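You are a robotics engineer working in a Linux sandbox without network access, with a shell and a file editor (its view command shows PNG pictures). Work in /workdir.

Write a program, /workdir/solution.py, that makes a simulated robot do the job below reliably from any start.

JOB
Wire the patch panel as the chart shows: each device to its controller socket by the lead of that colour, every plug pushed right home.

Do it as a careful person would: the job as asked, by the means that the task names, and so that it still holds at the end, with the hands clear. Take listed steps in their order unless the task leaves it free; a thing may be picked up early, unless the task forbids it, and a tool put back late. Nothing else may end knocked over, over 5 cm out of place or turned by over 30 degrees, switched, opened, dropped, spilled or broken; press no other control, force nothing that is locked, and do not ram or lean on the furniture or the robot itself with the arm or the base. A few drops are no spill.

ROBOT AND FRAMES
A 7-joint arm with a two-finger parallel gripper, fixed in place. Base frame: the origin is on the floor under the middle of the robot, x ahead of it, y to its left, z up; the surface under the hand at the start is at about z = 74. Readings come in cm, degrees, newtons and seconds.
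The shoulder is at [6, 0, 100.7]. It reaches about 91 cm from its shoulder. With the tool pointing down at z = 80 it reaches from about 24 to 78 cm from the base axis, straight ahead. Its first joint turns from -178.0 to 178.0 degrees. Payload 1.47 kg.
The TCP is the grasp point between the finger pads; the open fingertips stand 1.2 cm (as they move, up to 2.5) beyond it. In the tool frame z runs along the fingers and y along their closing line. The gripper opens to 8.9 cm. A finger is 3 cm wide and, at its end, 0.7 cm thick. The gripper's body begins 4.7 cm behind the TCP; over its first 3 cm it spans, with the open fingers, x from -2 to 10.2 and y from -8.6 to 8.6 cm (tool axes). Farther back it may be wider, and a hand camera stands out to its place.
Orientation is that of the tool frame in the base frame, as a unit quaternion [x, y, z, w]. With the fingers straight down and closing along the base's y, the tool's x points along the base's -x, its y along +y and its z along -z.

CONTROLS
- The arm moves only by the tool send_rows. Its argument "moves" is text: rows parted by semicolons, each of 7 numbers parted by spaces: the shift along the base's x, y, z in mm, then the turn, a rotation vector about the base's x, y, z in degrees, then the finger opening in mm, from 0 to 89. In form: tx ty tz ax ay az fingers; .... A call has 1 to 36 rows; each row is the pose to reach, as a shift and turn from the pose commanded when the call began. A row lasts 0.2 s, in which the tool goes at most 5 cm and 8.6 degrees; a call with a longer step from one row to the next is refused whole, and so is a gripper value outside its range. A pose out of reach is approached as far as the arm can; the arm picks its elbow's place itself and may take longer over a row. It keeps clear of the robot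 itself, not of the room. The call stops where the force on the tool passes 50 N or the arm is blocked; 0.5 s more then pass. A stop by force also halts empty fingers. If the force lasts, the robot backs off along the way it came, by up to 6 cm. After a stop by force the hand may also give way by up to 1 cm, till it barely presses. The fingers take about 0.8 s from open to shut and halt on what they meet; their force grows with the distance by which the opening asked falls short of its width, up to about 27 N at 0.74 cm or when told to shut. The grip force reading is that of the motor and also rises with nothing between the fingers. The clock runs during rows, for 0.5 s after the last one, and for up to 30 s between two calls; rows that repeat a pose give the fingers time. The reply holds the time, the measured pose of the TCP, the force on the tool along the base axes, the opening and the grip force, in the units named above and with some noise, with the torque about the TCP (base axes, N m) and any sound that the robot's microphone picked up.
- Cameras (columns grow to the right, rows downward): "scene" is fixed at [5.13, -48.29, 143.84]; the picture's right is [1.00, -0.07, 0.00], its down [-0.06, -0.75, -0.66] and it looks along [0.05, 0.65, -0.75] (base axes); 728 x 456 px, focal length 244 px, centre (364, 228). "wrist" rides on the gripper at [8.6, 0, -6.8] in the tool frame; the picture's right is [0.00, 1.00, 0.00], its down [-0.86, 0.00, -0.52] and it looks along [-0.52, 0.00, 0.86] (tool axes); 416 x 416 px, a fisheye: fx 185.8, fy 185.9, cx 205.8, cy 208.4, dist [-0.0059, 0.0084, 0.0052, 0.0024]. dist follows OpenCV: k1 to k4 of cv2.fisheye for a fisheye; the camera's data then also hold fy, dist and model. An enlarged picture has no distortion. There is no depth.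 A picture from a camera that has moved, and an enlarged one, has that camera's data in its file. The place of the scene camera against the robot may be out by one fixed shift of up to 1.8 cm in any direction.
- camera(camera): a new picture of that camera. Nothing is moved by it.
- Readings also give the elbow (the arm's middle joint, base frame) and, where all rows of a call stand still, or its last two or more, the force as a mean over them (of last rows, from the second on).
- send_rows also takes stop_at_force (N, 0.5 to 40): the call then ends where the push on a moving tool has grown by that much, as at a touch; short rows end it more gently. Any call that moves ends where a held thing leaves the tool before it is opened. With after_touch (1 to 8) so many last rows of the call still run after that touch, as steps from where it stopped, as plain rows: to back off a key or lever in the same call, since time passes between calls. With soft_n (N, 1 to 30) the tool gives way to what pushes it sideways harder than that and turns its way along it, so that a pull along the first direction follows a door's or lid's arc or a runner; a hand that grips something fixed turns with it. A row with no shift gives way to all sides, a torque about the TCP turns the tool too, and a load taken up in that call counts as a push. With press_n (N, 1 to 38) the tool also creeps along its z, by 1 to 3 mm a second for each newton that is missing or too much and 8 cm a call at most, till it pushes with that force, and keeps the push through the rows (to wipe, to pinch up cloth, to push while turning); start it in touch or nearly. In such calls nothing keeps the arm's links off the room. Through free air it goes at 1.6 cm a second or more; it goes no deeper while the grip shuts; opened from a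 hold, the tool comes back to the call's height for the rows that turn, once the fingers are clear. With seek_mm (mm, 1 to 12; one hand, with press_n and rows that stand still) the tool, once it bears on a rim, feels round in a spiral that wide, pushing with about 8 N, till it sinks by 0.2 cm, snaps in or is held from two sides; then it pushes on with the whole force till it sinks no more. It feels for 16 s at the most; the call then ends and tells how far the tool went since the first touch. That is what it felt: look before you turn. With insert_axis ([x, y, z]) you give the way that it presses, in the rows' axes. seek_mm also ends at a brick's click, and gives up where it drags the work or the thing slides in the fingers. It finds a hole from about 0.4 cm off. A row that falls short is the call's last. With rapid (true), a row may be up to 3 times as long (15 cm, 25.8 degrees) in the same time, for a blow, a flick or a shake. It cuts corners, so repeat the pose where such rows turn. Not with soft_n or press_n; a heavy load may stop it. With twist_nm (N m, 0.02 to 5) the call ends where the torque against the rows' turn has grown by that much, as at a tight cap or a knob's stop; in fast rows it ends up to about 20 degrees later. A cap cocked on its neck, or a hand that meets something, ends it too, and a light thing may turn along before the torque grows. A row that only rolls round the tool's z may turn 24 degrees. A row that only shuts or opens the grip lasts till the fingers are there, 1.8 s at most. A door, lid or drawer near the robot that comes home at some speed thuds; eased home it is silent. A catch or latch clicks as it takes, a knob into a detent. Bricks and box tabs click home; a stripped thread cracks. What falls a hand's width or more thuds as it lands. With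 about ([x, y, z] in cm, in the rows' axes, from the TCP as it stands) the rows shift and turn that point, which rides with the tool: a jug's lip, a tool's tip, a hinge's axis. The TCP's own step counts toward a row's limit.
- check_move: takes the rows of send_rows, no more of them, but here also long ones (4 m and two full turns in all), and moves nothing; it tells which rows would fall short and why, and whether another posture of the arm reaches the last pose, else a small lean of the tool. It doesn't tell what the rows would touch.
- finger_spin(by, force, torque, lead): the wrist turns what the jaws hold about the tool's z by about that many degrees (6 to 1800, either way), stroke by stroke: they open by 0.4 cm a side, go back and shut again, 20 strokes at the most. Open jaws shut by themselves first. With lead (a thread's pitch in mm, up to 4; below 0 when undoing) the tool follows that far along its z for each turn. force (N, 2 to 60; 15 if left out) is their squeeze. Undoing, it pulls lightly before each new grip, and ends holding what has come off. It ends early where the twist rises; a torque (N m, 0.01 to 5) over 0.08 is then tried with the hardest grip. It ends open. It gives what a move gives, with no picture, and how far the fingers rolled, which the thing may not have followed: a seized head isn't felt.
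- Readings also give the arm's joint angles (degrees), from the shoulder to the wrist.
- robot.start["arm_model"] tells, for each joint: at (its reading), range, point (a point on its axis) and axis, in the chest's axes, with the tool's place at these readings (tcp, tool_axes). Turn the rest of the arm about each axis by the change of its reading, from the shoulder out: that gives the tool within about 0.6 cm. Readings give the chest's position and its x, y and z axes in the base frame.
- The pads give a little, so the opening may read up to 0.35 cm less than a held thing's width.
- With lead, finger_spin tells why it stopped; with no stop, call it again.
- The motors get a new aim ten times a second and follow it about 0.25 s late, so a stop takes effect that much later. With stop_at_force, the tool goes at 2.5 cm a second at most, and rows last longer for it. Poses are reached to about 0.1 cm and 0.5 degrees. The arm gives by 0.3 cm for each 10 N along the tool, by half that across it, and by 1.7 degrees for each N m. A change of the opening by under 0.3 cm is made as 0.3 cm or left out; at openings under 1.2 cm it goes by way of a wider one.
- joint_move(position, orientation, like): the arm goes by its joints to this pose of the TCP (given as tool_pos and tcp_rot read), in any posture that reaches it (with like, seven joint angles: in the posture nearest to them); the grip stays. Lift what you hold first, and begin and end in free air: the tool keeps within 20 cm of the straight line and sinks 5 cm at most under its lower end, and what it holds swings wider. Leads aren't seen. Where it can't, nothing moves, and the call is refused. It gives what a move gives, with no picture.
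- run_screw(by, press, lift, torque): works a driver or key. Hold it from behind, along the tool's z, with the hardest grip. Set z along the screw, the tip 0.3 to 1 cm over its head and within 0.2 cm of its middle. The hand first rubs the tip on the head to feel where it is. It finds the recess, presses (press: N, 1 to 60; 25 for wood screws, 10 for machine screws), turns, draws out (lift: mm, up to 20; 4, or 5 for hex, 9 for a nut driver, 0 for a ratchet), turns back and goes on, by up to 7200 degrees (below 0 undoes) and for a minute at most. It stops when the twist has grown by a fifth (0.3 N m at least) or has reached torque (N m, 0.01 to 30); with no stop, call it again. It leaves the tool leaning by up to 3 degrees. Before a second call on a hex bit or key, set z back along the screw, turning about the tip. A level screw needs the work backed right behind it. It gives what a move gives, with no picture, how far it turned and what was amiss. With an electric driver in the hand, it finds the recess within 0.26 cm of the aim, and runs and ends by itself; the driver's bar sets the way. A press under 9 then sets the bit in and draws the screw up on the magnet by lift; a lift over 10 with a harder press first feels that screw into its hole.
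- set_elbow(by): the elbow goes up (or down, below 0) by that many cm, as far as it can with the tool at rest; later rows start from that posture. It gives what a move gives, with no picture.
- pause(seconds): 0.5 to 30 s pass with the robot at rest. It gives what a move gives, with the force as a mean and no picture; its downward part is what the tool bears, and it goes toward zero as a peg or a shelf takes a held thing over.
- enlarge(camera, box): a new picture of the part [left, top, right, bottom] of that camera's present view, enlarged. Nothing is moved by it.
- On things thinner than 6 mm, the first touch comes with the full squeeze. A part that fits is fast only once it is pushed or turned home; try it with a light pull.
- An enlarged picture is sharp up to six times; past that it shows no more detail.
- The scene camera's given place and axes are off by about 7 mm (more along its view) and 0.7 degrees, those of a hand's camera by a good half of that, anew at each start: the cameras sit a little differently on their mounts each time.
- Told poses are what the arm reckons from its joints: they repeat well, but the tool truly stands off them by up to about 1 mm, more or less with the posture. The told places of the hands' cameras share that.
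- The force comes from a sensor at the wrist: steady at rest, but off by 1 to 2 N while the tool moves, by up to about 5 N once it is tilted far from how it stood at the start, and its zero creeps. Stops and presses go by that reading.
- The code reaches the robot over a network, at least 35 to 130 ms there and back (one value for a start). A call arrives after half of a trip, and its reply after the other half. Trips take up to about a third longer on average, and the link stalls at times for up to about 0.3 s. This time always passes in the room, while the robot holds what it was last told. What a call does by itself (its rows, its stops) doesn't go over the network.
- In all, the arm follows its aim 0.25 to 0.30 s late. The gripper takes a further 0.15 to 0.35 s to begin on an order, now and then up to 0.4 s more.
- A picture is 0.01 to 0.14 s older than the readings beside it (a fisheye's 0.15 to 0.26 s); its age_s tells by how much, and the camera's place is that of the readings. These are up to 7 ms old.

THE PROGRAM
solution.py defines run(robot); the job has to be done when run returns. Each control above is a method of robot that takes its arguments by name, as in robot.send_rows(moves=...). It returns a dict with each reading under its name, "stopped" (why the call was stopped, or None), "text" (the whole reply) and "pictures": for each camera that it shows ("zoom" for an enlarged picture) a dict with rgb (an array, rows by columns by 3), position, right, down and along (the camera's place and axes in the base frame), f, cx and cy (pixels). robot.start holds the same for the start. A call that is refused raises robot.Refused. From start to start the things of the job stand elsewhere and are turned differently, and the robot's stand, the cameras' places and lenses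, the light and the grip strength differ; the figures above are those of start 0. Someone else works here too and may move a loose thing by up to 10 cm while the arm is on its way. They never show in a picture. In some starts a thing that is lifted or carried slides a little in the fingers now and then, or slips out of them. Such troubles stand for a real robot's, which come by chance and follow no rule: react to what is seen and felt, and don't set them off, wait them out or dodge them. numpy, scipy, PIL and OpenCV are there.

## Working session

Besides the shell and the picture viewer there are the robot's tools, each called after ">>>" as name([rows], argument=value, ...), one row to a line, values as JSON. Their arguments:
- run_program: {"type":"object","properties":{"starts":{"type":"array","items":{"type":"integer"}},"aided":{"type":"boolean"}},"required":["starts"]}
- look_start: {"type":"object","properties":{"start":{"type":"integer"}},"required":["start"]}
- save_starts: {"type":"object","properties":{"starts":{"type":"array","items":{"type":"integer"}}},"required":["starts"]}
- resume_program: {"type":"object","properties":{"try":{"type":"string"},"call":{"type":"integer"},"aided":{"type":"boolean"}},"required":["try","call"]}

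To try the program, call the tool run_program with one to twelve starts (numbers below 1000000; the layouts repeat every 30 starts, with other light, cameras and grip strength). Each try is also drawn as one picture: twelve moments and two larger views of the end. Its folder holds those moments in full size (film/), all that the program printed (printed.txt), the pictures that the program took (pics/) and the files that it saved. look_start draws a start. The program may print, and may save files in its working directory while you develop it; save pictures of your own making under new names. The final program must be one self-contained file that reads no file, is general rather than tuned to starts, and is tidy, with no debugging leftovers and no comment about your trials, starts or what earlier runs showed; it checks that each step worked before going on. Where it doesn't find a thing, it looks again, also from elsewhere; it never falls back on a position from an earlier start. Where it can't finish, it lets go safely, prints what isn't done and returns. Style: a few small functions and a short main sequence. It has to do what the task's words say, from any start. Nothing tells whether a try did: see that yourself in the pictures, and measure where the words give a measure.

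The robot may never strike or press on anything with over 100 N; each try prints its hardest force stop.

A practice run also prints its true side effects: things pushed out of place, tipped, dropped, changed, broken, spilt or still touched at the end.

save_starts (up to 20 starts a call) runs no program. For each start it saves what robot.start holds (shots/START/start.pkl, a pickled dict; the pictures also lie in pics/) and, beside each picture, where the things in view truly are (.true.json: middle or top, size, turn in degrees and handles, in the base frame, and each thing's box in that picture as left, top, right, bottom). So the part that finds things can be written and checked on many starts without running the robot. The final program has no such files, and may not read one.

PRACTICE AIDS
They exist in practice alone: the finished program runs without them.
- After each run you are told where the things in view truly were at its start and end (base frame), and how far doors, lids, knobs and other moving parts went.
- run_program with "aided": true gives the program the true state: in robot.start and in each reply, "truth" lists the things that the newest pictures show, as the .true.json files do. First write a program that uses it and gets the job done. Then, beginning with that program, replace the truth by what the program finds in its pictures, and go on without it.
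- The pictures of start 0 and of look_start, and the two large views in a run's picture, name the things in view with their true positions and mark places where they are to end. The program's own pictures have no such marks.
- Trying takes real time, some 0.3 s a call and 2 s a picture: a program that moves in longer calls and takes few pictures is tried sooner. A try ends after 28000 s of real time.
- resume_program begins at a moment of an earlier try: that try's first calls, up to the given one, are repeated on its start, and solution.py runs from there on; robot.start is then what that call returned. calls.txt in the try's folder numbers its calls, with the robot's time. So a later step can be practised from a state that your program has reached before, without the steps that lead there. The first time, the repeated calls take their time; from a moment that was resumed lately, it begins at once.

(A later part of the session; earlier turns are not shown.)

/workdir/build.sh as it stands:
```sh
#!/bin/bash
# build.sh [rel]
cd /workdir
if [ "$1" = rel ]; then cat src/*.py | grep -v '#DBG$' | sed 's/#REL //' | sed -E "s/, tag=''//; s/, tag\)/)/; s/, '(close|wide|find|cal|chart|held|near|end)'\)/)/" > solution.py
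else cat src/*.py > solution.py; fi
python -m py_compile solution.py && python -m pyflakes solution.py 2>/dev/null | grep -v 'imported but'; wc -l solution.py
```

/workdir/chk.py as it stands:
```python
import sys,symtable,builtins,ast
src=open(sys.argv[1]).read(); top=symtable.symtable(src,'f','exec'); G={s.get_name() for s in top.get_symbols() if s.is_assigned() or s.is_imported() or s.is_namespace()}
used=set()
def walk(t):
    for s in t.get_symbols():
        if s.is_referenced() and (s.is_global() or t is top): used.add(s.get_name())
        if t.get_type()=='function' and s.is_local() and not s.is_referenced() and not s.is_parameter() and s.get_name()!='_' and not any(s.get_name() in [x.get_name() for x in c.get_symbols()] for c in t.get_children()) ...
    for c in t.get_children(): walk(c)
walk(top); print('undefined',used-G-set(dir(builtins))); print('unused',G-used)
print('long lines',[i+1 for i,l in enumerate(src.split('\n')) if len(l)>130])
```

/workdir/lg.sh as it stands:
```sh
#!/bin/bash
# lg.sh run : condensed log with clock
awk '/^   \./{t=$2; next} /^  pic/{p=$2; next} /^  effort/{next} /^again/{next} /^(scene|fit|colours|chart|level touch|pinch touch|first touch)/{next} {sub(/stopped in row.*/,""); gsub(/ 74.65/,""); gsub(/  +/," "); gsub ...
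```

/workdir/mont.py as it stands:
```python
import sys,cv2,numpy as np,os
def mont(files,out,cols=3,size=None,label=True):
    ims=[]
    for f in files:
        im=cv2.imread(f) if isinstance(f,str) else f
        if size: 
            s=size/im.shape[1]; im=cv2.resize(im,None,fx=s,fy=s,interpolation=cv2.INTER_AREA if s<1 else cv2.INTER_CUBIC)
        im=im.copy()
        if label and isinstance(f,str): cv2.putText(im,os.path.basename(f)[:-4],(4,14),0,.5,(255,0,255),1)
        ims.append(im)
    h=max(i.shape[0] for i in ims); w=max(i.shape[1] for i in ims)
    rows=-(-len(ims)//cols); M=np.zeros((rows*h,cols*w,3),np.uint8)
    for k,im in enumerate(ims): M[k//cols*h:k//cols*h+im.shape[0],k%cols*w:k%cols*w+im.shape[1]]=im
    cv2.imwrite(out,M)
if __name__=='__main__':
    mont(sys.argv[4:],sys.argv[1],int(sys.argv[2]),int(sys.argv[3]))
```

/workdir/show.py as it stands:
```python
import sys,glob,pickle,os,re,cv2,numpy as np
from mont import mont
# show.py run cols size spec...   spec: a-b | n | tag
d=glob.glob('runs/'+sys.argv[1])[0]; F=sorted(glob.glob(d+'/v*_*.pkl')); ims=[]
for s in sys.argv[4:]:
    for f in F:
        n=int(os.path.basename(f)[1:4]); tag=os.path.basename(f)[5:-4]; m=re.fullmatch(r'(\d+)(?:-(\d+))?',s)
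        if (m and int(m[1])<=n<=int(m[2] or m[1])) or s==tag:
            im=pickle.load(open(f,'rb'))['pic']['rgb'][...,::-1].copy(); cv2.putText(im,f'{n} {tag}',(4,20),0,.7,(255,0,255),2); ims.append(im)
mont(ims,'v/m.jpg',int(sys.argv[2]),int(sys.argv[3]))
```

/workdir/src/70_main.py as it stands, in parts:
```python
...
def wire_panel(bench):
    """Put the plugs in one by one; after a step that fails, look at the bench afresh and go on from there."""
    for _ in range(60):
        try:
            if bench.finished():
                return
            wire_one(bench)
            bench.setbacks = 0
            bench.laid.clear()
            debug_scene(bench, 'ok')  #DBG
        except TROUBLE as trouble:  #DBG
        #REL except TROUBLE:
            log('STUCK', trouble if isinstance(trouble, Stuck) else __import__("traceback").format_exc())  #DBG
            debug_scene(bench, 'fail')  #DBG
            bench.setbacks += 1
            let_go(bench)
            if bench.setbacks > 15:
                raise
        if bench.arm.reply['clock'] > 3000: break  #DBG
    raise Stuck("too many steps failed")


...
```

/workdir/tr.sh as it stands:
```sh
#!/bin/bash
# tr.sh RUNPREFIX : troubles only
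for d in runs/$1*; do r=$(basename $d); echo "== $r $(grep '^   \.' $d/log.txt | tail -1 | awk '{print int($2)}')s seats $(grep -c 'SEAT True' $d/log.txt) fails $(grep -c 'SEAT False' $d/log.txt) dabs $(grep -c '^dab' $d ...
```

```bash
cd /workdir; ./lg.sh 025_start32 | grep -v -E ' (dab|pin|held|ring|pinch) ' | cut -c1-110 | head -60
```

```text
2330 p2 INSPECT 3 12 {(1, 3), (1, 4), (0, 5)}
2360 p6 UNPLUG (0, 3) [ 0.05 -0.04 0.02] 1.28
2370 p6 place [30.77 -2.01] -112.0 3.53 20
2426 p6 STUCK the blue lead has to be begun again
2440 p10 PLUG <blue [30.44 13.35] 10 1.00> (0, 3)
2440 p10 ready <blue [30.44 13.35] 10 1.00> 0.26 None
2440 p10 place [ 33.67 -23.02 ] -112 3.92 20
2496 p13 SPRING -112 0 -112.0 -133.11
2496 p13 ready <blue [ 33.99 -22.2 ] -133 0.94> 0.0 -133.11
2501 p14 ready <blue [ 33.91 -22.22 ] -133 0.97> 0.0 -133.08
2543 p16 SEAT True 0.53:2 0.80:0 0.87:5 0.90:7 0.96:9 1.00:12 1.05:14 1.08:18 1.71:9*r
2555 p18 PLUG <blue [29.46 3.55] 100 0.94> (1, 4)
2555 p18 ready <blue [29.46 3.55] 100 0.94> 0.3 None
2555 p18 place [30.89 24.99] 125.0 1.9 20
2593 p21 SPRING 125.0 0 125.0 63.86
2593 p21 ready <blue [31.71 24.46] 64 0.96> 0.01 None
2593 p21 place [30.75 -5.01] -125.0 3.76 20
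2640 p24 SPRING -125.0 -61.14 296.14 -99.62
2640 p24 ready <blue [31.01 -5.26] -100 0.96> 0.0 -99.62
2649 p25 ready <blue [31.05 -5.29] -96 0.97> 0.0 -96.06
2694 p27 SEAT True 0.49:4 0.74:2 0.82:4 0.89:6 0.93:9 0.99:12 1.02:13 1.44:9*
2716 p31 PLUG <green [27.84 14.2 ] 40 0.98> (0, 5)
2716 p31 place [ 33.73 -11.02 ] -112 1.04 20
2771 p34 SPRING -112 0 -112.0 -115.14
2771 p34 ready <green [ 33.84 -11.21 ] -115 0.93> 0.0 -115.14
2777 p35 ready <green [ 33.85 -11.29 ] -115 0.97> 0.0 -115.24
2818 p37 SEAT True 0.47:2 0.77:0 0.81:4 0.86:6 0.91:9 0.95:12 0.99:14 1.06:17 1.52:12*r
```

```bash
cd /workdir && sed -i "s/reply\['clock'\] > 3000/reply['clock'] > 3300/" src/70_main.py && ./build.sh && python chk.py solution.py | tail -3; rm -rf ckpt/src_026; cp -r src ckpt/src_026
```

```text
1462 solution.py
undefined set()
unused {'time', 'run'}
long lines [123, 147, 650, 756, 811, 1371, 1455, 1456]
```

>>> run_program(starts=[60,61,62,63,64,67,68,70,71,72,73,78])

```text
start 60: the program ran to its end; ended at 3399 s after 1890 calls; force stops 1, the hardest at 50 N; side effects: none; picture: runs/026_start60/film.png
truly, at the start (base frame, cm): patch lead middle [52.1, 28.0, 74.2]; plug middle [42.2, 27.7, 74.6], turned -106.0 degrees; plug middle [41.1, 23.9, 74.6], turned -106.0 degrees; patch lead middle [50.5, 19.7, 74.2]; plug middle [42.6, 17.1, 74.6], turned -102.0 degrees; plug middle [41.7, 13.2, 74.6], turned -102.0 degrees; patch lead middle [66.9, 19.2, 74.2]; plug middle [56.5, 23.1, 74.6], turned -102.0 degrees; plug middle [55.7, 19.2, 74.6], turned -102.0 degrees; patch lead middle [67.8, -25.4, 75.3]; plug middle [61.3, -25.7, 74.6], turned -59.0 degrees; plug middle [62.9, -29.4, 74.6], turned -64.0 degrees; patch lead middle [57.5, -27.6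, 74.3]; plug middle [46.6, -31.7, 74.6], turned -59.0 degrees; plug middle [48.6, -35.2, 74.6], turned -59.0 degrees; patch lead middle [48.5, -47.8, 74.2]
truly, at the end (base frame, cm): patch lead middle [61.7, -12.9, 80.1]; plug middle [58.8, -7.4, 78.5], turned -139.0 degrees; plug middle [51.8, -17.0, 78.5], turned -23.0 degrees; patch lead middle [59.2, 8.6, 79.6]; plug middle [58.8, 7.0, 78.5], turned -147.0 degrees; plug middle [51.8, 2.2, 78.5], turned -73.0 degrees; patch lead middle [55.6, -19.1, 78.8]; plug middle [51.8, -12.2, 78.5], turned 39.0 degrees; plug middle [58.8, -17.0, 78.5], turned 87.0 degrees; patch lead middle [57.3, -25.3, 76.0]; plug middle [49.9, -27.1, 74.7], turned -47.0 degrees; plug middle [59.9, -33.2, 74.7], turned 0.0 degrees; patch lead middle [31.0, 7.3, 74.7]; plug middle [32.3, 17.4, 74.7], turned 43.0 degrees; plug middle [36.3, -6.6, 74.7], turned 63.0 degrees; patch lead middle [57.6, -6.1, 79.8]
Stopped: too many steps failed. Leads not wired: ['blue', 'yellow']

start 61: the program ran to its end; ended at 2107 s after 1058 calls; force stops 0; side effects: none; picture: runs/026_start61/film.png
truly, at the start (base frame, cm): patch lead middle [71.7, 32.0, 74.2]; plug middle [61.0, 36.8, 74.6], turned -104.0 degrees; plug middle [60.1, 32.9, 74.6], turned -104.0 degrees; patch lead middle [50.8, 16.5, 74.6]; plug middle [41.7, 23.4, 74.6], turned -120.0 degrees; plug middle [39.8, 20.0, 74.6], turned -120.0 degrees; patch lead middle [60.0, 22.2, 74.2]; plug middle [49.4, 17.3, 74.6], turned -55.0 degrees; plug middle [51.6, 14.0, 74.6], turned -55.0 degrees; patch lead middle [56.1, -30.1, 74.2]; plug middle [46.5, -24.2, 74.6], turned -120.0 degrees; plug middle [44.5, -27.6, 74.6], turned -120.0 degrees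; patch lead middle [74.8, -37.4, 74.2]; plug middle [63.5, -34.6, 74.6], turned -94.0 degrees; plug middle [63.2, -38.6, 74.6], turned -94.0 degrees; patch lead middle [60.9, -40.7, 74.2]
truly, at the end (base frame, cm): patch lead middle [58.6, -10.4, 82.1]; plug middle [63.8, -7.4, 78.5], turned 57.0 degrees; plug middle [56.8, -17.0, 78.5], turned -34.0 degrees; patch lead middle [63.4, 7.9, 80.0]; plug middle [63.8, 7.0, 78.5], turned 39.0 degrees; plug middle [56.8, 2.2, 78.5], turned -37.0 degrees; patch lead middle [55.0, -13.6, 80.4]; plug middle [63.8, -17.0, 78.5], turned -85.0 degrees; plug middle [56.8, -12.2, 78.5], turned -18.0 degrees; patch lead middle [66.6, 2.5, 80.0]; plug middle [56.8, 7.0, 78.5], turned -145.0 degrees; plug middle [63.8, -2.6, 78.5], turned -12.0 degrees; patch lead middle [62.9, -4.7, 81.0]; plug middle [63.8, -12.2, 78.5], turned -68.0 degrees; plug middle [56.8, -7.4, 78.5], turned -164.0 degrees; patch lead middle [59.6, -4.6, 82.6]
Every lead is plugged in as the chart shows.

start 62: the program ran to its end; ended at 1675 s after 883 calls; force stops 0; side effects: none; picture: runs/026_start62/film.png
truly, at the start (base frame, cm): patch lead middle [50.5, 43.6, 74.2]; plug middle [39.6, 41.5, 74.6], turned -80.0 degrees; plug middle [40.3, 37.6, 74.6], turned -80.0 degrees; patch lead middle [69.5, 40.9, 74.2]; plug middle [58.2, 43.8, 74.6], turned -94.0 degrees; plug middle [57.9, 39.8, 74.6], turned -94.0 degrees; patch lead middle [58.5, 31.5, 74.2]; plug middle [47.0, 30.8, 74.6], turned -81.0 degrees; plug middle [47.7, 26.9, 74.6], turned -81.0 degrees; patch lead middle [62.4, -14.0, 74.2]; plug middle [51.1, -11.3, 74.6], turned -93.0 degrees; plug middle [50.8, -15.3, 74.6], turned -93.0 degrees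; patch lead middle [51.0, -24.6, 74.4]; plug middle [40.7, -19.0, 74.6], turned -110.0 degrees; plug middle [39.4, -22.8, 74.6], turned -107.0 degrees; patch lead middle [55.2, -24.3, 74.6]
truly, at the end (base frame, cm): patch lead middle [61.7, 2.2, 80.6]; plug middle [58.8, 7.6, 78.5], turned -133.0 degrees; plug middle [51.8, -2.0, 78.5], turned -17.0 degrees; patch lead middle [54.6, 15.9, 80.8]; plug middle [58.8, 22.0, 78.5], turned 114.0 degrees; plug middle [51.8, 17.2, 78.5], turned -53.0 degrees; patch lead middle [51.3, -2.5, 80.3]; plug middle [58.8, -2.0, 78.5], turned 13.0 degrees; plug middle [51.8, 2.8, 78.5], turned -19.0 degrees; patch lead middle [52.5, 15.4, 79.7]; plug middle [58.8, 12.4, 78.5], turned -83.0 degrees; plug middle [51.8, 22.0, 78.5], turned -157.0 degrees; patch lead middle [60.0, 4.1, 80.7]; plug middle [51.8, 7.6, 78.5], turned -143.0 degrees; plug middle [58.8, 2.8, 78.5], turned 43.0 degrees; patch lead middle [56.0, 9.4, 84.2]
Every lead is plugged in as the chart shows.

start 63: the program ran to its end; ended at 1347 s after 692 calls; force stops 0; side effects: none; picture: runs/026_start63/film.png
truly, at the start (base frame, cm): patch lead middle [52.1, 40.5, 74.2]; plug middle [41.2, 42.1, 74.6], turned -78.0 degrees; plug middle [40.3, 37.9, 74.6], turned -92.0 degrees; patch lead middle [61.6, 41.3, 74.3]; plug middle [49.7, 39.6, 74.7], turned -75.0 degrees; plug middle [51.8, 35.2, 74.7], turned -70.0 degrees; patch lead middle [46.9, 21.6, 74.2]; plug middle [37.9, 20.6, 74.6], turned -109.0 degrees; plug middle [36.6, 16.8, 74.6], turned -109.0 degrees; patch lead middle [45.9, -12.1, 74.3]; plug middle [36.8, -6.8, 74.6], turned -60.0 degrees; plug middle [38.8, -10.3, 74.6], turned -60.0 degrees;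 patch lead middle [54.9, -21.2, 74.2]; plug middle [46.1, -13.4, 74.6], turned -122.0 degrees; plug middle [44.0, -16.8, 74.6], turned -122.0 degrees; patch lead middle [57.7, -33.7, 74.2]
truly, at the end (base frame, cm): patch lead middle [55.3, -5.8, 81.5]; plug middle [58.8, 2.6, 78.5], turned 46.0 degrees; plug middle [51.8, -7.0, 78.5], turned -36.0 degrees; patch lead middle [53.7, 11.8, 80.7]; plug middle [58.8, 17.0, 78.5], turned 67.0 degrees; plug middle [51.8, 12.2, 78.5], turned -34.0 degrees; patch lead middle [56.5, -2.0, 81.2]; plug middle [58.8, -7.0, 78.5], turned -35.0 degrees; plug middle [51.8, -2.2, 78.5], turned -22.0 degrees; patch lead middle [61.4, 11.3, 79.8]; plug middle [51.8, 17.0, 78.5], turned -164.0 degrees; plug middle [58.8, 7.4, 78.5], turned -43.0 degrees; patch lead middle [55.3, 5.5, 80.3]; plug middle [58.8, -2.2, 78.5], turned -81.0 degrees; plug middle [51.8, 2.6, 78.5], turned -162.0 degrees; patch lead middle [56.8, 2.9, 84.5]
Every lead is plugged in as the chart shows.

start 64: the program ran to its end; ended at 1351 s after 720 calls; force stops 0; side effects: none; picture: runs/026_start64/film.png
truly, at the start (base frame, cm): patch lead middle [53.3, 53.4, 74.2]; plug middle [42.1, 50.2, 74.6], turned -64.0 degrees; plug middle [43.9, 46.6, 74.6], turned -64.0 degrees; patch lead middle [75.0, 36.9, 74.2]; plug middle [65.7, 43.9, 74.6], turned -117.0 degrees; plug middle [63.9, 40.4, 74.6], turned -117.0 degrees; patch lead middle [55.5, 30.8, 74.2]; plug middle [44.6, 32.6, 74.6], turned -99.0 degrees; plug middle [43.9, 28.6, 74.6], turned -99.0 degrees; patch lead middle [58.6, -13.9, 74.2]; plug middle [47.3, -11.1, 74.6], turned -94.0 degrees; plug middle [47.0, -15.1, 74.6], turned -94.0 degrees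; patch lead middle [54.1, -30.1, 74.2]; plug middle [45.6, -22.1, 74.6], turned -124.0 degrees; plug middle [43.4, -25.4, 74.6], turned -124.0 degrees; patch lead middle [74.0, -29.5, 74.2]
truly, at the end (base frame, cm): patch lead middle [60.8, -1.0, 81.2]; plug middle [63.8, 7.6, 78.5], turned 53.0 degrees; plug middle [56.8, -2.0, 78.5], turned -33.0 degrees; patch lead middle [65.3, 22.5, 80.5]; plug middle [63.8, 22.0, 78.5], turned 158.0 degrees; plug middle [56.8, 17.2, 78.5], turned -35.0 degrees; patch lead middle [65.2, 4.9, 81.2]; plug middle [63.8, -2.0, 78.5], turned -169.0 degrees; plug middle [56.8, 2.8, 78.5], turned -23.0 degrees; patch lead middle [57.6, 14.9, 80.8]; plug middle [56.8, 22.0, 78.5], turned -145.0 degrees; plug middle [63.8, 12.4, 78.5], turned 132.0 degrees; patch lead middle [57.1, 6.2, 80.5]; plug middle [56.8, 7.6, 78.5], turned -152.0 degrees; plug middle [63.8, 2.8, 78.5], turned 112.0 degrees; patch lead middle [64.7, 10.1, 81.3]
Every lead is plugged in as the chart shows.

start 67: the program ran to its end; ended at 1472 s after 777 calls; force stops 0; side effects: none; picture: runs/026_start67/film.png
truly, at the start (base frame, cm): patch lead middle [68.8, 37.4, 74.2]; plug middle [60.7, 45.9, 74.6], turned -127.0 degrees; plug middle [58.3, 42.7, 74.6], turned -127.0 degrees; patch lead middle [53.9, 20.3, 74.2]; plug middle [42.2, 21.0, 74.6], turned -84.0 degrees; plug middle [42.7, 17.1, 74.6], turned -84.0 degrees; patch lead middle [68.1, 20.0, 74.3]; plug middle [57.6, 24.8, 74.6], turned -108.0 degrees; plug middle [56.4, 21.0, 74.6], turned -108.0 degrees; patch lead middle [77.7, -25.0, 74.2]; plug middle [68.6, -24.8, 74.6], turned -90.0 degrees; plug middle [68.6, -28.8, 74.6], turned -90.0 degrees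; patch lead middle [62.5, -29.9, 74.3]; plug middle [52.2, -24.1, 74.6], turned -104.0 degrees; plug middle [51.2, -28.0, 74.6], turned -104.0 degrees; patch lead middle [53.8, -34.3, 74.2]
truly, at the end (base frame, cm): patch lead middle [62.0, -4.4, 80.9]; plug middle [63.8, -2.4, 78.5], turned 67.0 degrees; plug middle [56.8, -12.0, 78.5], turned -29.0 degrees; patch lead middle [61.1, 14.3, 79.2]; plug middle [63.8, 12.0, 78.5], turned 169.0 degrees; plug middle [56.8, 7.2, 78.5], turned -23.0 degrees; patch lead middle [64.5, -4.9, 84.3]; plug middle [63.8, -12.0, 78.5], turned 167.0 degrees; plug middle [56.8, -7.2, 78.5], turned -24.0 degrees; patch lead middle [57.1, 9.1, 79.9]; plug middle [56.8, 12.0, 78.5], turned -143.0 degrees; plug middle [63.8, 2.4, 78.5], turned 111.0 degrees; patch lead middle [57.9, -2.4, 80.5]; plug middle [56.8, -2.4, 78.5], turned -157.0 degrees; plug middle [63.8, -7.2, 78.5], turned 130.0 degrees; patch lead middle [63.8, -0.4, 81.0]
Every lead is plugged in as the chart shows.

start 68: the program ran to its end; ended at 1726 s after 905 calls; force stops 0; side effects: none; picture: runs/026_start68/film.png
truly, at the start (base frame, cm): patch lead middle [52.7, 23.1, 74.2]; plug middle [41.6, 24.3, 74.6], turned -79.0 degrees; plug middle [40.9, 20.2, 74.6], turned -88.0 degrees; patch lead middle [62.4, 22.6, 74.4]; plug middle [51.6, 26.8, 74.7], turned -102.0 degrees; plug middle [51.1, 24.6, 74.6], turned -107.0 degrees; patch lead middle [46.3, 7.0, 74.2]; plug middle [36.1, 4.1, 74.6], turned -83.0 degrees; plug middle [36.6, 0.1, 74.6], turned -83.0 degrees; patch lead middle [50.8, -42.3, 74.2]; plug middle [43.3, -33.3, 74.6], turned -126.0 degrees; plug middle [40.8, -36.5, 74.6], turned -129.0 degrees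; patch lead middle [53.4, -41.0, 74.5]; plug middle [41.7, -42.9, 74.7], turned -67.0 degrees; plug middle [43.4, -46.8, 74.7], turned -73.0 degrees; patch lead middle [64.9, -47.8, 74.2]
truly, at the end (base frame, cm): patch lead middle [58.6, -14.5, 82.2]; plug middle [58.8, -12.4, 78.5], turned 159.0 degrees; plug middle [51.8, -22.0, 78.5], turned -22.0 degrees; patch lead middle [57.3, 4.2, 79.1]; plug middle [58.8, 2.0, 78.5], turned 156.0 degrees; plug middle [51.8, -2.8, 78.5], turned -32.0 degrees; patch lead middle [59.4, -14.6, 81.5]; plug middle [58.8, -22.0, 78.5], turned 130.0 degrees; plug middle [51.8, -17.2, 78.5], turned -21.0 degrees; patch lead middle [54.8, 0.5, 80.6]; plug middle [51.8, 2.0, 78.5], turned -145.0 degrees; plug middle [58.8, -7.6, 78.5], turned 146.0 degrees; patch lead middle [53.3, -12.4, 80.7]; plug middle [51.8, -12.4, 78.5], turned -146.0 degrees; plug middle [58.8, -17.2, 78.5], turned 76.0 degrees; patch lead middle [59.2, -10.6, 81.3]
Every lead is plugged in as the chart shows.

start 70: the program ran to its end; ended at 1911 s after 1053 calls; force stops 0; side effects: none; picture: runs/026_start70/film.png
truly, at the start (base frame, cm): patch lead middle [52.3, 34.4, 74.2]; plug middle [41.6, 30.2, 74.6], turned -62.0 degrees; plug middle [43.5, 26.6, 74.6], turned -62.0 degrees; patch lead middle [68.5, 27.3, 74.2]; plug middle [60.2, 35.5, 74.6], turned -124.0 degrees; plug middle [57.9, 32.2, 74.6], turned -124.0 degrees; patch lead middle [59.7, 21.7, 74.2]; plug middle [48.0, 20.7, 74.6], turned -75.0 degrees; plug middle [49.1, 16.8, 74.6], turned -75.0 degrees; patch lead middle [74.1, -24.7, 75.9]; plug middle [63.5, -22.9, 74.6], turned -101.0 degrees; plug middle [62.7, -26.8, 74.6], turned -101.0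 degrees; patch lead middle [69.9, -27.6, 74.2]; plug middle [59.7, -33.3, 74.6], turned -50.0 degrees; plug middle [62.3, -36.4, 74.6], turned -50.0 degrees; patch lead middle [65.0, -41.0, 74.2]
truly, at the end (base frame, cm): patch lead middle [56.0, -4.3, 81.1]; plug middle [63.8, -2.4, 78.5], turned 87.0 degrees; plug middle [56.8, -12.0, 78.5], turned 161.0 degrees; patch lead middle [58.3, 7.1, 81.2]; plug middle [63.8, 12.0, 78.5], turned 77.0 degrees; plug middle [56.8, 7.2, 78.5], turned -37.0 degrees; patch lead middle [62.1, -5.1, 79.5]; plug middle [63.8, -12.0, 78.5], turned 138.0 degrees; plug middle [56.8, -7.2, 78.5], turned -38.0 degrees; patch lead middle [64.0, 6.3, 80.8]; plug middle [56.8, 12.0, 78.5], turned -124.0 degrees; plug middle [63.8, 2.4, 78.5], turned 0.0 degrees; patch lead middle [59.3, -1.9, 80.6]; plug middle [56.8, -2.4, 78.5], turned -145.0 degrees; plug middle [63.8, -7.2, 78.6], turned 23.0 degrees; patch lead middle [62.8, -0.6, 80.3]
Every lead is plugged in as the chart shows.

start 71: the program ran to its end; ended at 3486 s after 1718 calls; force stops 0; side effects: none; picture: runs/026_start71/film.png
truly, at the start (base frame, cm): patch lead middle [68.8, 46.7, 74.2]; plug middle [59.5, 53.6, 74.6], turned -117.0 degrees; plug middle [57.7, 50.0, 74.6], turned -117.0 degrees; patch lead middle [53.7, 47.1, 74.2]; plug middle [41.9, 46.7, 74.6], turned -56.0 degrees; plug middle [44.1, 43.4, 74.6], turned -56.0 degrees; patch lead middle [55.1, 33.7, 74.2]; plug middle [43.5, 34.6, 74.6], turned -85.0 degrees; plug middle [43.8, 30.6, 74.6], turned -85.0 degrees; patch lead middle [55.6, -9.3, 74.3]; plug middle [43.9, -8.5, 74.6], turned -75.0 degrees; plug middle [44.9, -12.4, 74.6], turned -75.0 degrees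; patch lead middle [62.5, -17.0, 74.2]; plug middle [50.9, -18.8, 74.6], turned -71.0 degrees; plug middle [52.2, -22.6, 74.6], turned -71.0 degrees; patch lead middle [51.1, -31.4, 74.2]
truly, at the end (base frame, cm): patch lead middle [50.7, 5.6, 80.6]; plug middle [51.8, -2.0, 78.5], turned -22.0 degrees; plug middle [58.8, 7.6, 78.5], turned -121.0 degrees; patch lead middle [53.7, 16.4, 80.4]; plug middle [58.8, 22.0, 78.5], turned 35.0 degrees; plug middle [51.8, 17.2, 78.5], turned -34.0 degrees; patch lead middle [58.6, 5.3, 81.0]; plug middle [58.8, -2.0, 78.5], turned -169.0 degrees; plug middle [51.8, 2.8, 78.5], turned -37.0 degrees; patch lead middle [59.1, 21.5, 81.2]; plug middle [58.8, 12.4, 78.5], turned -102.0 degrees; plug middle [51.8, 22.0, 78.5], turned 90.0 degrees; patch lead middle [53.9, 8.9, 80.0]; plug middle [51.8, 7.6, 78.5], turned -145.0 degrees; plug middle [58.8, 2.8, 78.5], turned 124.0 degrees; patch lead middle [30.4, 7.2, 75.0]
Stopped: too many steps failed. Leads not wired: ['black']

start 72: the program ran to its end; ended at 3252 s after 1730 calls; force stops 0; side effects: none; picture: runs/026_start72/film.png
truly, at the start (base frame, cm): patch lead middle [48.4, 27.3, 74.2]; plug middle [40.7, 36.0, 74.6], turned -129.0 degrees; plug middle [38.2, 32.9, 74.6], turned -129.0 degrees; patch lead middle [68.9, 35.1, 74.2]; plug middle [57.4, 37.2, 74.6], turned -90.0 degrees; plug middle [57.4, 33.2, 74.6], turned -90.0 degrees; patch lead middle [58.2, 19.5, 74.2]; plug middle [47.8, 22.5, 74.6], turned -112.0 degrees; plug middle [46.4, 18.8, 74.6], turned -112.0 degrees; patch lead middle [50.9, -20.2, 74.2]; plug middle [39.6, -16.9, 74.6], turned -92.0 degrees; plug middle [39.5, -20.9, 74.6], turned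 -92.0 degrees; patch lead middle [71.3, -32.2, 74.2]; plug middle [59.6, -32.8, 74.6], turned -77.0 degrees; plug middle [60.5, -36.7, 74.6], turned -77.0 degrees; patch lead middle [50.1, -43.2, 74.2]
truly, at the end (base frame, cm): patch lead middle [50.1, -8.1, 79.6]; plug middle [58.8, -2.4, 78.5], turned 51.0 degrees; plug middle [51.8, -12.0, 78.5], turned -23.0 degrees; patch lead middle [54.9, 13.5, 79.8]; plug middle [58.8, 12.0, 78.5], turned 117.0 degrees; plug middle [51.8, 7.2, 78.5], turned -28.0 degrees; patch lead middle [39.9, 2.9, 78.8]; plug middle [51.8, -7.1, 78.7], turned 2.0 degrees; plug middle [23.0, 11.7, 74.7], turned -87.0 degrees; patch lead middle [57.2, 5.0, 79.9]; plug middle [51.8, 12.0, 78.5], turned -163.0 degrees; plug middle [58.8, 2.5, 78.5], turned 115.0 degrees; patch lead middle [54.1, -2.0, 80.1]; plug middle [51.8, -2.4, 78.5], turned -146.0 degrees; plug middle [58.8, -7.2, 78.5], turned 99.0 degrees; patch lead middle [52.8, 0.4, 81.4]
Stopped: the white lead caught on something or slipped from the hand. Leads not wired: ['white']

start 73: the program ran to its end; ended at 1921 s after 1049 calls; force stops 0; side effects: none; picture: runs/026_start73/film.png
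truly, at the start (base frame, cm): patch lead middle [51.5, 39.4, 74.2]; plug middle [42.2, 46.6, 74.6], turned -119.0 degrees; plug middle [40.4, 43.0, 74.6], turned -119.0 degrees; patch lead middle [62.5, 36.6, 74.5]; plug middle [51.1, 38.9, 74.7], turned -92.0 degrees; plug middle [51.0, 35.2, 74.7], turned -87.0 degrees; patch lead middle [60.6, 32.2, 74.2]; plug middle [48.9, 30.5, 74.6], turned -79.0 degrees; plug middle [50.6, 27.0, 74.6], turned -74.0 degrees; patch lead middle [51.8, -20.3, 74.3]; plug middle [43.9, -11.8, 74.6], turned -127.0 degrees; plug middle [41.4, -14.9, 74.6], turned -125.0 degrees; patch lead middle [53.2, -26.7, 74.3]; plug middle [41.6, -27.9, 74.6], turned -76.0 degrees; plug middle [42.6, -31.7, 74.6], turned -75.0 degrees; patch lead middle [66.3, -34.0, 74.2]
truly, at the end (base frame, cm): patch lead middle [58.8, -0.5, 81.6]; plug middle [58.8, 2.6, 78.5], turned 174.0 degrees; plug middle [51.8, -7.0, 78.5], turned -27.0 degrees; patch lead middle [53.4, 10.4, 80.1]; plug middle [58.8, 17.0, 78.5], turned 63.0 degrees; plug middle [51.8, 12.2, 78.5], turned -36.0 degrees; patch lead middle [58.5, 0.8, 82.0]; plug middle [58.8, -7.0, 78.5], turned 130.0 degrees; plug middle [51.8, -2.2, 78.5], turned -37.0 degrees; patch lead middle [53.6, 8.9, 80.0]; plug middle [58.8, 7.4, 78.5], turned -79.0 degrees; plug middle [51.8, 17.0, 78.5], turned -154.0 degrees; patch lead middle [58.6, 4.8, 80.3]; plug middle [58.8, -2.2, 78.5], turned -12.0 degrees; plug middle [51.8, 2.6, 78.6], turned -19.0 degrees; patch lead middle [58.7, 4.1, 84.5]
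Every lead is plugged in as the chart shows.

start 78: the program ran to its end; ended at 1620 s after 874 calls; force stops 0; side effects: none; picture: runs/026_start78/film.png
truly, at the start (base frame, cm): patch lead middle [67.7, 42.3, 74.2]; plug middle [56.1, 43.6, 74.6], turned -86.0 degrees; plug middle [56.4, 39.6, 74.6], turned -86.0 degrees; patch lead middle [71.0, 26.1, 74.2]; plug middle [59.6, 28.8, 74.6], turned -93.0 degrees; plug middle [59.4, 24.8, 74.6], turned -93.0 degrees; patch lead middle [52.5, 19.3, 74.2]; plug middle [41.2, 15.9, 74.6], turned -59.0 degrees; plug middle [43.3, 12.5, 74.6], turned -59.0 degrees; patch lead middle [61.4, -27.4, 74.2]; plug middle [50.9, -22.0, 74.6], turned -98.0 degrees; plug middle [50.3, -25.9, 74.6], turned -98.0 degrees; patch lead middle [49.4, -20.4, 76.5]; plug middle [38.5, -21.9, 74.6], turned -73.0 degrees; plug middle [39.7, -25.7, 74.6], turned -73.0 degrees; patch lead middle [71.7, -39.9, 74.2]
truly, at the end (base frame, cm): patch lead middle [58.6, -10.9, 82.2]; plug middle [58.8, -7.4, 78.5], turned 117.0 degrees; plug middle [51.8, -17.0, 78.5], turned -32.0 degrees; patch lead middle [57.4, 9.2, 79.2]; plug middle [58.8, 7.0, 78.5], turned 168.0 degrees; plug middle [51.8, 2.2, 78.5], turned -36.0 degrees; patch lead middle [57.7, -9.0, 81.3]; plug middle [58.8, -17.0, 78.5], turned 158.0 degrees; plug middle [51.8, -12.2, 78.5], turned -35.0 degrees; patch lead middle [52.0, 0.0, 80.5]; plug middle [58.8, -2.6, 78.5], turned -82.0 degrees; plug middle [51.8, 7.0, 78.5], turned -161.0 degrees; patch lead middle [57.8, -12.7, 79.7]; plug middle [51.8, -7.4, 78.5], turned -164.0 degrees; plug middle [58.8, -12.2, 78.5], turned 63.0 degrees; patch lead middle [56.3, -5.0, 80.6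]
Every lead is plugged in as the chart shows.
```

```bash
cd /workdir; ./tr.sh 026 | cut -c1-130
```

```text
== 026_start60 3398s seats 11 fails 25 dabs 93 wipes 19 lays 11 Stopped: too many steps failed. Leads not wired: ['blue', 'y
<white (0,4) 436 p42 UNPLUG (0, 4) [-0.02 -0.04 0. ] 1.27
<white (0,4) 503 p42 STUCK the white lead has to be begun again
<blue (1,4) 1508 p111 STUCK the blue plug did not go home
<blue (1,4) 1789 p124 STUCK the blue plug did not go home
<blue (1,4) 2099 p136 STUCK the blue plug did not go home
<blue (1,4) 2154 p138 UNPLUG (0, 3) [-0.2 0.5 1.17] 0.6
<blue (1,4) 2216 p138 STUCK the blue lead has to be begun again
<blue (0,3) 2288 p145 STUCK the blue lead is not where it was
<blue (1,4) 2580 p167 REGRIP 0.85
<blue (1,4) 2676 p171 REGRIP 0.87
<blue (1,4) 2754 p174 STUCK the blue plug did not go home
<blue (1,4) 2990 p185 STUCK the blue plug did not go home
<blue (1,4) 3259 p197 STUCK the blue plug did not go home
<blue (1,4) 3313 p199 UNPLUG (0, 3) [0.03 0.04 0.05] 1.27
<blue (1,4) 3378 p199 STUCK the blue lead has to be begun again
== 026_start61 2106s seats 15 fails 1 dabs 26 wipes 0 lays 12 Every lead is plugged in as the chart shows.
<white (1,5) 1048 p87 STUCK the white lead is not where it was
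<white (1,5) 1066 p90 STUCK the white lead is not where it was
<white (1,5) 1078 p93 STUCK the white lead is not where it was
<white (1,5) 1096 p95 UNPLUG (0, 4) [-0.03 0. -0.03] 1.29
<white (1,5) 1163 p95 STUCK the white lead has to be begun again
<black (0,2) 1599 p131 UNPLUG (0, 2) [-0.04 -0.04 0.03] 1.29
<black (0,2) 1664 p131 STUCK the black lead has to be begun again
<black (1,1) 1754 p145 STUCK the black lead is not where it was
<black (1,1) 1790 p150 UNPLUG (0, 2) [ 0.04 -0.05 0.07] 1.29
<black (1,1) 1855 p150 STUCK the black lead has to be begun again
<black (0,2) 1974 p160 REGRIP 0.82
== 026_start62 1675s seats 13 fails 2 dabs 20 wipes 2 lays 11 Every lead is plugged in as the chart shows.
<white (0,4) 613 p59 UNPLUG (0, 4) [0. 0. 0.09] 1.28
<white (0,4) 678 p59 STUCK the white lead has to be begun again
== 026_start63 1346s seats 12 fails 0 dabs 17 wipes 0 lays 8 Every lead is plugged in as the chart shows.
== 026_start64 1351s seats 12 fails 0 dabs 32 wipes 0 lays 7 Every lead is plugged in as the chart shows.
== 026_start67 1471s seats 12 fails 3 dabs 17 wipes 3 lays 7 Every lead is plugged in as the chart shows.
== 026_start68 1726s seats 12 fails 3 dabs 60 wipes 2 lays 8 Every lead is plugged in as the chart shows.
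<black (0,2) 1026 p68 REGRIP 1.04
<red (1,0) 1663 p108 REGRIP 0.96
== 026_start70 1910s seats 12 fails 8 dabs 39 wipes 7 lays 8 Every lead is plugged in as the chart shows.
<blue (1,4) 1153 p80 STUCK the blue plug did not go home
== 026_start71 3485s seats 10 fails 26 dabs 55 wipes 17 lays 16 Stopped: too many steps failed. Leads not wired: ['black']
<yellow (0,0) 195 p20 STUCK the yellow plug did not go home
<yellow (0,0) 615 p48 REGRIP 0.91
<black (0,2) 1675 p123 STUCK the black plug did not go home
<black (0,2) 1878 p133 REGRIP 0.73
<black (0,2) 2025 p137 REGRIP 0.99
<black (0,2) 2130 p140 STUCK the black plug did not go home
<black (0,2) 2541 p159 REGRIP 0.8
<black (0,2) 2578 p160 STUCK the black plug did not go home
<black (0,2) 2828 p173 STUCK the black plug did not go home
<black (0,2) 3110 p187 REGRIP 0.82
<black (0,2) 3177 p189 REGRIP 1.03
<black (0,2) 3200 p190 STUCK the black plug did not go home
<black (0,2) 3406 p202 STUCK the black plug did not go home
== 026_start72 3251s seats 11 fails 13 dabs 82 wipes 10 lays 14 Stopped: the white lead caught on something or slipped from 
<black (0,2) 975 p71 STUCK the black plug did not go home
<black (0,2) 1206 p82 REGRIP 0.88
<black (0,2) 1286 p85 STUCK the black plug did not go home
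<black (0,2) 1645 p103 STUCK the black plug did not go home
<green (1,3) 2386 p146 STUCK the green plug did not go home
<white (1,5) 2658 p164 STUCK the white lead is not where it was
<white (1,5) 2670 p167 STUCK the white lead is not where it was
<white (1,5) 2689 p170 STUCK the white lead is not where it was
<white (1,5) 2705 p172 UNPLUG (0, 4) [-0.5 -0.87 1.96] 0.0
<white (1,5) 2705 p172 STUCK the white plug could not be drawn out
<white (0,4) 2737 p178 STUCK the white lead is not where it was
<white (0,4) 2766 p183 STUCK the white lead is out of reach
<white (0,4) 2787 p188 STUCK the white lead is not where it was
<white (0,4) 2818 p194 STUCK the white lead is out of reach
<white (0,4) 2862 p203 STUCK the white lead is out of reach
<white (0,4) 2903 p212 STUCK the white lead is not where it was
<white (0,4) 2948 p221 STUCK the white lead is out of reach
<white (0,4) 2987 p230 STUCK the white lead is not where it was
<white (0,4) 3038 p240 STUCK the white lead is not where it was
<white (0,4) 3090 p249 STUCK the white lead is out of reach
<white (0,4) 3152 p259 STUCK the white lead caught on something or slipped from the hand
<white (0,4) 3227 p265 STUCK the white lead caught on something or slipped from the hand
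== 026_start73 1921s seats 12 fails 8 dabs 56 wipes 6 lays 7 Every lead is plugged in as the chart shows.
<blue (1,4) 438 p37 STUCK the blue lead caught on something or slipped from the hand
<red (0,1) 851 p61 STUCK the red plug did not go home
<red (0,1) 972 p68 REGRIP 1.01
<green (1,3) 1358 p92 STUCK the green plug did not go home
== 026_start78 1620s seats 12 fails 3 dabs 41 wipes 4 lays 8 Every lead is plugged in as the chart shows.
```

```bash
cd /workdir && ./lg.sh 026_start71 | awk '$1>1380' | grep -E 'SEAT|PLUG|STUCK|held|pin ' | cut -c1-120 | head -48; ls runs/026_start71 | grep -E 'v1[1-5].*(jam|near)' | tr '\n' ' '
```

```text
1382 p107 pin <off0.58 y0.05 p1 w-1 sc0.92>
1407 p107 SEAT True 0.41:3 0.51:5 0.78:4 0.83:6 0.87:8 0.92:10 0.98:12 1.02:14 1.44:11*
1430 p111 PLUG <black [ 41.31 -25.02 ] 160 0.89> (0, 2)
1504 p116 held 1.29 <off0.68 y0.02 p2 w-0 sc0.90>
1510 p117 pin <off0.58 y0.03 p2 w-0 sc0.92>
1545 p117 SEAT False 0.43:3 0.73:3 0.78:5 0.81:8 0.85:10 0.90:13 0.94:16 1.19:16r 1.28:17r 1.38:19r
1570 p119 pin <off0.18 y-0.02 p2 w-0 sc0.76>
1597 p119 SEAT False 0.40:3 0.44:5 0.73:3 0.77:6 0.83:8 0.89:11 0.93:13 0.99:16 1.16:17r 1.22:19r
1622 p121 pin <off0.16 y0.03 p2 w-2 sc0.91>
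1653 p121 SEAT False 0.37:3 0.49:5 0.77:4 0.83:6 0.91:9 0.98:12 1.01:14 1.04:18 1.17:18r 1.19:22r
1675 p123 pin <off0.09 y-0.01 p2 w-1 sc0.95>
1675 p123 STUCK the black plug did not go home
1747 p127 PLUG <black [39.87 5.09] -40 0.91> (0, 2)
1818 p132 held 1.29 <off0.77 y-0.05 p1 w2 sc0.82>
1824 p133 pin <off0.75 y-0.12 p1 w4 sc0.76>
1878 p133 SEAT False 0.38:4 0.38:6 0.43:8 0.65:8 0.65:13 0.66:17 0.73:18r
1902 p133 SEAT False 0.70:4 0.72:8 0.72:11 0.75:15 0.87:16r 1.19:13r 1.21:17 1.49:15r 1.54:18r
1933 p135 pin <off0.32 y0.07 p0 w-1 sc0.88>
1957 p135 SEAT False 0.35:4 0.66:2 0.70:5 0.77:8 0.82:10 0.87:13 0.93:16 1.14:14r 1.16:18
1981 p137 pin <off0.29 y0.06 p-0 w0 sc0.96>
2025 p137 SEAT False 0.33:3 0.63:2 0.71:4 0.75:7 0.79:10 0.84:12 0.89:15 0.95:16r 1.01:21r
2043 p137 SEAT False 0.99:4 1.03:6 1.05:9 1.10:13 1.14:15 1.29:17r 1.40:18r
2071 p139 pin <off0.32 y0.10 p0 w-2 sc0.91>
2121 p139 SEAT False 0.40:3 0.63:2 0.74:5 0.78:7 0.82:10 0.93:12 0.98:14 1.17:15 1.22:15r 1.27:20*r
2130 p140 STUCK the black plug did not go home
2201 p144 PLUG <black [30.5 -0.68] -130 0.93> (0, 2)
2332 p152 held 1.29 <off0.82 y0.05 p1 w0 sc0.79>
2338 p153 pin <off0.79 y0.05 p1 w0 sc0.86>
2362 p153 SEAT False 0.36:3 0.68:2 0.73:5 0.78:5 0.83:9 0.89:12 0.93:15 1.13:14r 1.15:18
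2389 p155 pin <off0.78 y0.09 p1 w-0 sc0.92>
2414 p155 SEAT False 0.39:3 0.66:2 0.77:5 0.81:6 0.87:9 0.92:12 0.95:15 1.21:14r 1.22:18
2437 p157 pin <off0.67 y0.20 p1 w-3 sc0.80>
2468 p157 SEAT False 0.32:3 0.59:2 0.69:4 0.73:8 0.81:10 0.85:13 0.91:16 1.26:12r 1.30:16 1.47:16r 1.57:19r
2497 p159 pin <off0.27 y-0.11 p1 w4 sc0.80>
2541 p159 SEAT False 0.37:3 0.43:6 0.66:4 0.66:10 0.66:13 0.67:17 0.73:18r 0.81:20r
2566 p159 SEAT False 0.80:5 0.83:8 0.86:12 0.89:14 0.92:17 1.24:13r 1.26:17 1.56:15r 1.64:17r 1.67:22r
2578 p160 STUCK the black plug did not go home
2653 p164 PLUG <black [33.38 -0.48] -120 0.97> (0, 2)
2666 p166 held 1.29 <off0.69 y0.18 p0 w-2 sc0.80>
2672 p167 pin <off0.67 y0.16 p0 w-2 sc0.87>
2694 p167 SEAT False 0.32:3 0.63:2 0.70:4 0.79:7 0.83:10 0.88:12 0.95:14 1.08:14 1.08:19
2720 p169 pin <off0.67 y0.07 p0 w-2 sc0.80>
2745 p169 SEAT False 0.76:2 0.81:5 0.87:8 0.95:10 1.14:10 1.16:13 1.27:15*
2770 p171 pin <off0.48 y0.10 p0 w-2 sc0.81>
2800 p171 SEAT False 0.37:3 0.65:2 0.74:5 0.78:8 0.81:9 0.87:13 0.91:15 1.28:13r 1.29:15 1.42:18r 1.50:18r
2828 p173 pin <off0.12 y0.07 p0 w-2 sc0.80>
2828 p173 STUCK the black plug did not go home
2900 p177 PLUG <black [31.06 21.89] 140 0.94> (0, 2)
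v117_near.pkl v118_jam.pkl v119_near.pkl v120_jam.pkl v121_near.pkl v122_jam.pkl v123_near.pkl v133_near.pkl v134_jam.pkl v135_near.pkl v136_jam.pkl v137_near.pkl v138_jam.pkl v139_near.pkl v140_jam.pkl v153_near.pkl v154_jam.pkl v155_near.pkl v156_jam.pkl v157_near.pkl v158_jam.pkl v159_near.pkl 
```

```bash
cd /workdir && python show.py 026_start71 4 400 $(ls runs/026_start71 | grep -E 'v1[1-3].*(jam|near|sfail)' | head -12 | cut -c2-4)
```

```text
(no output)
```

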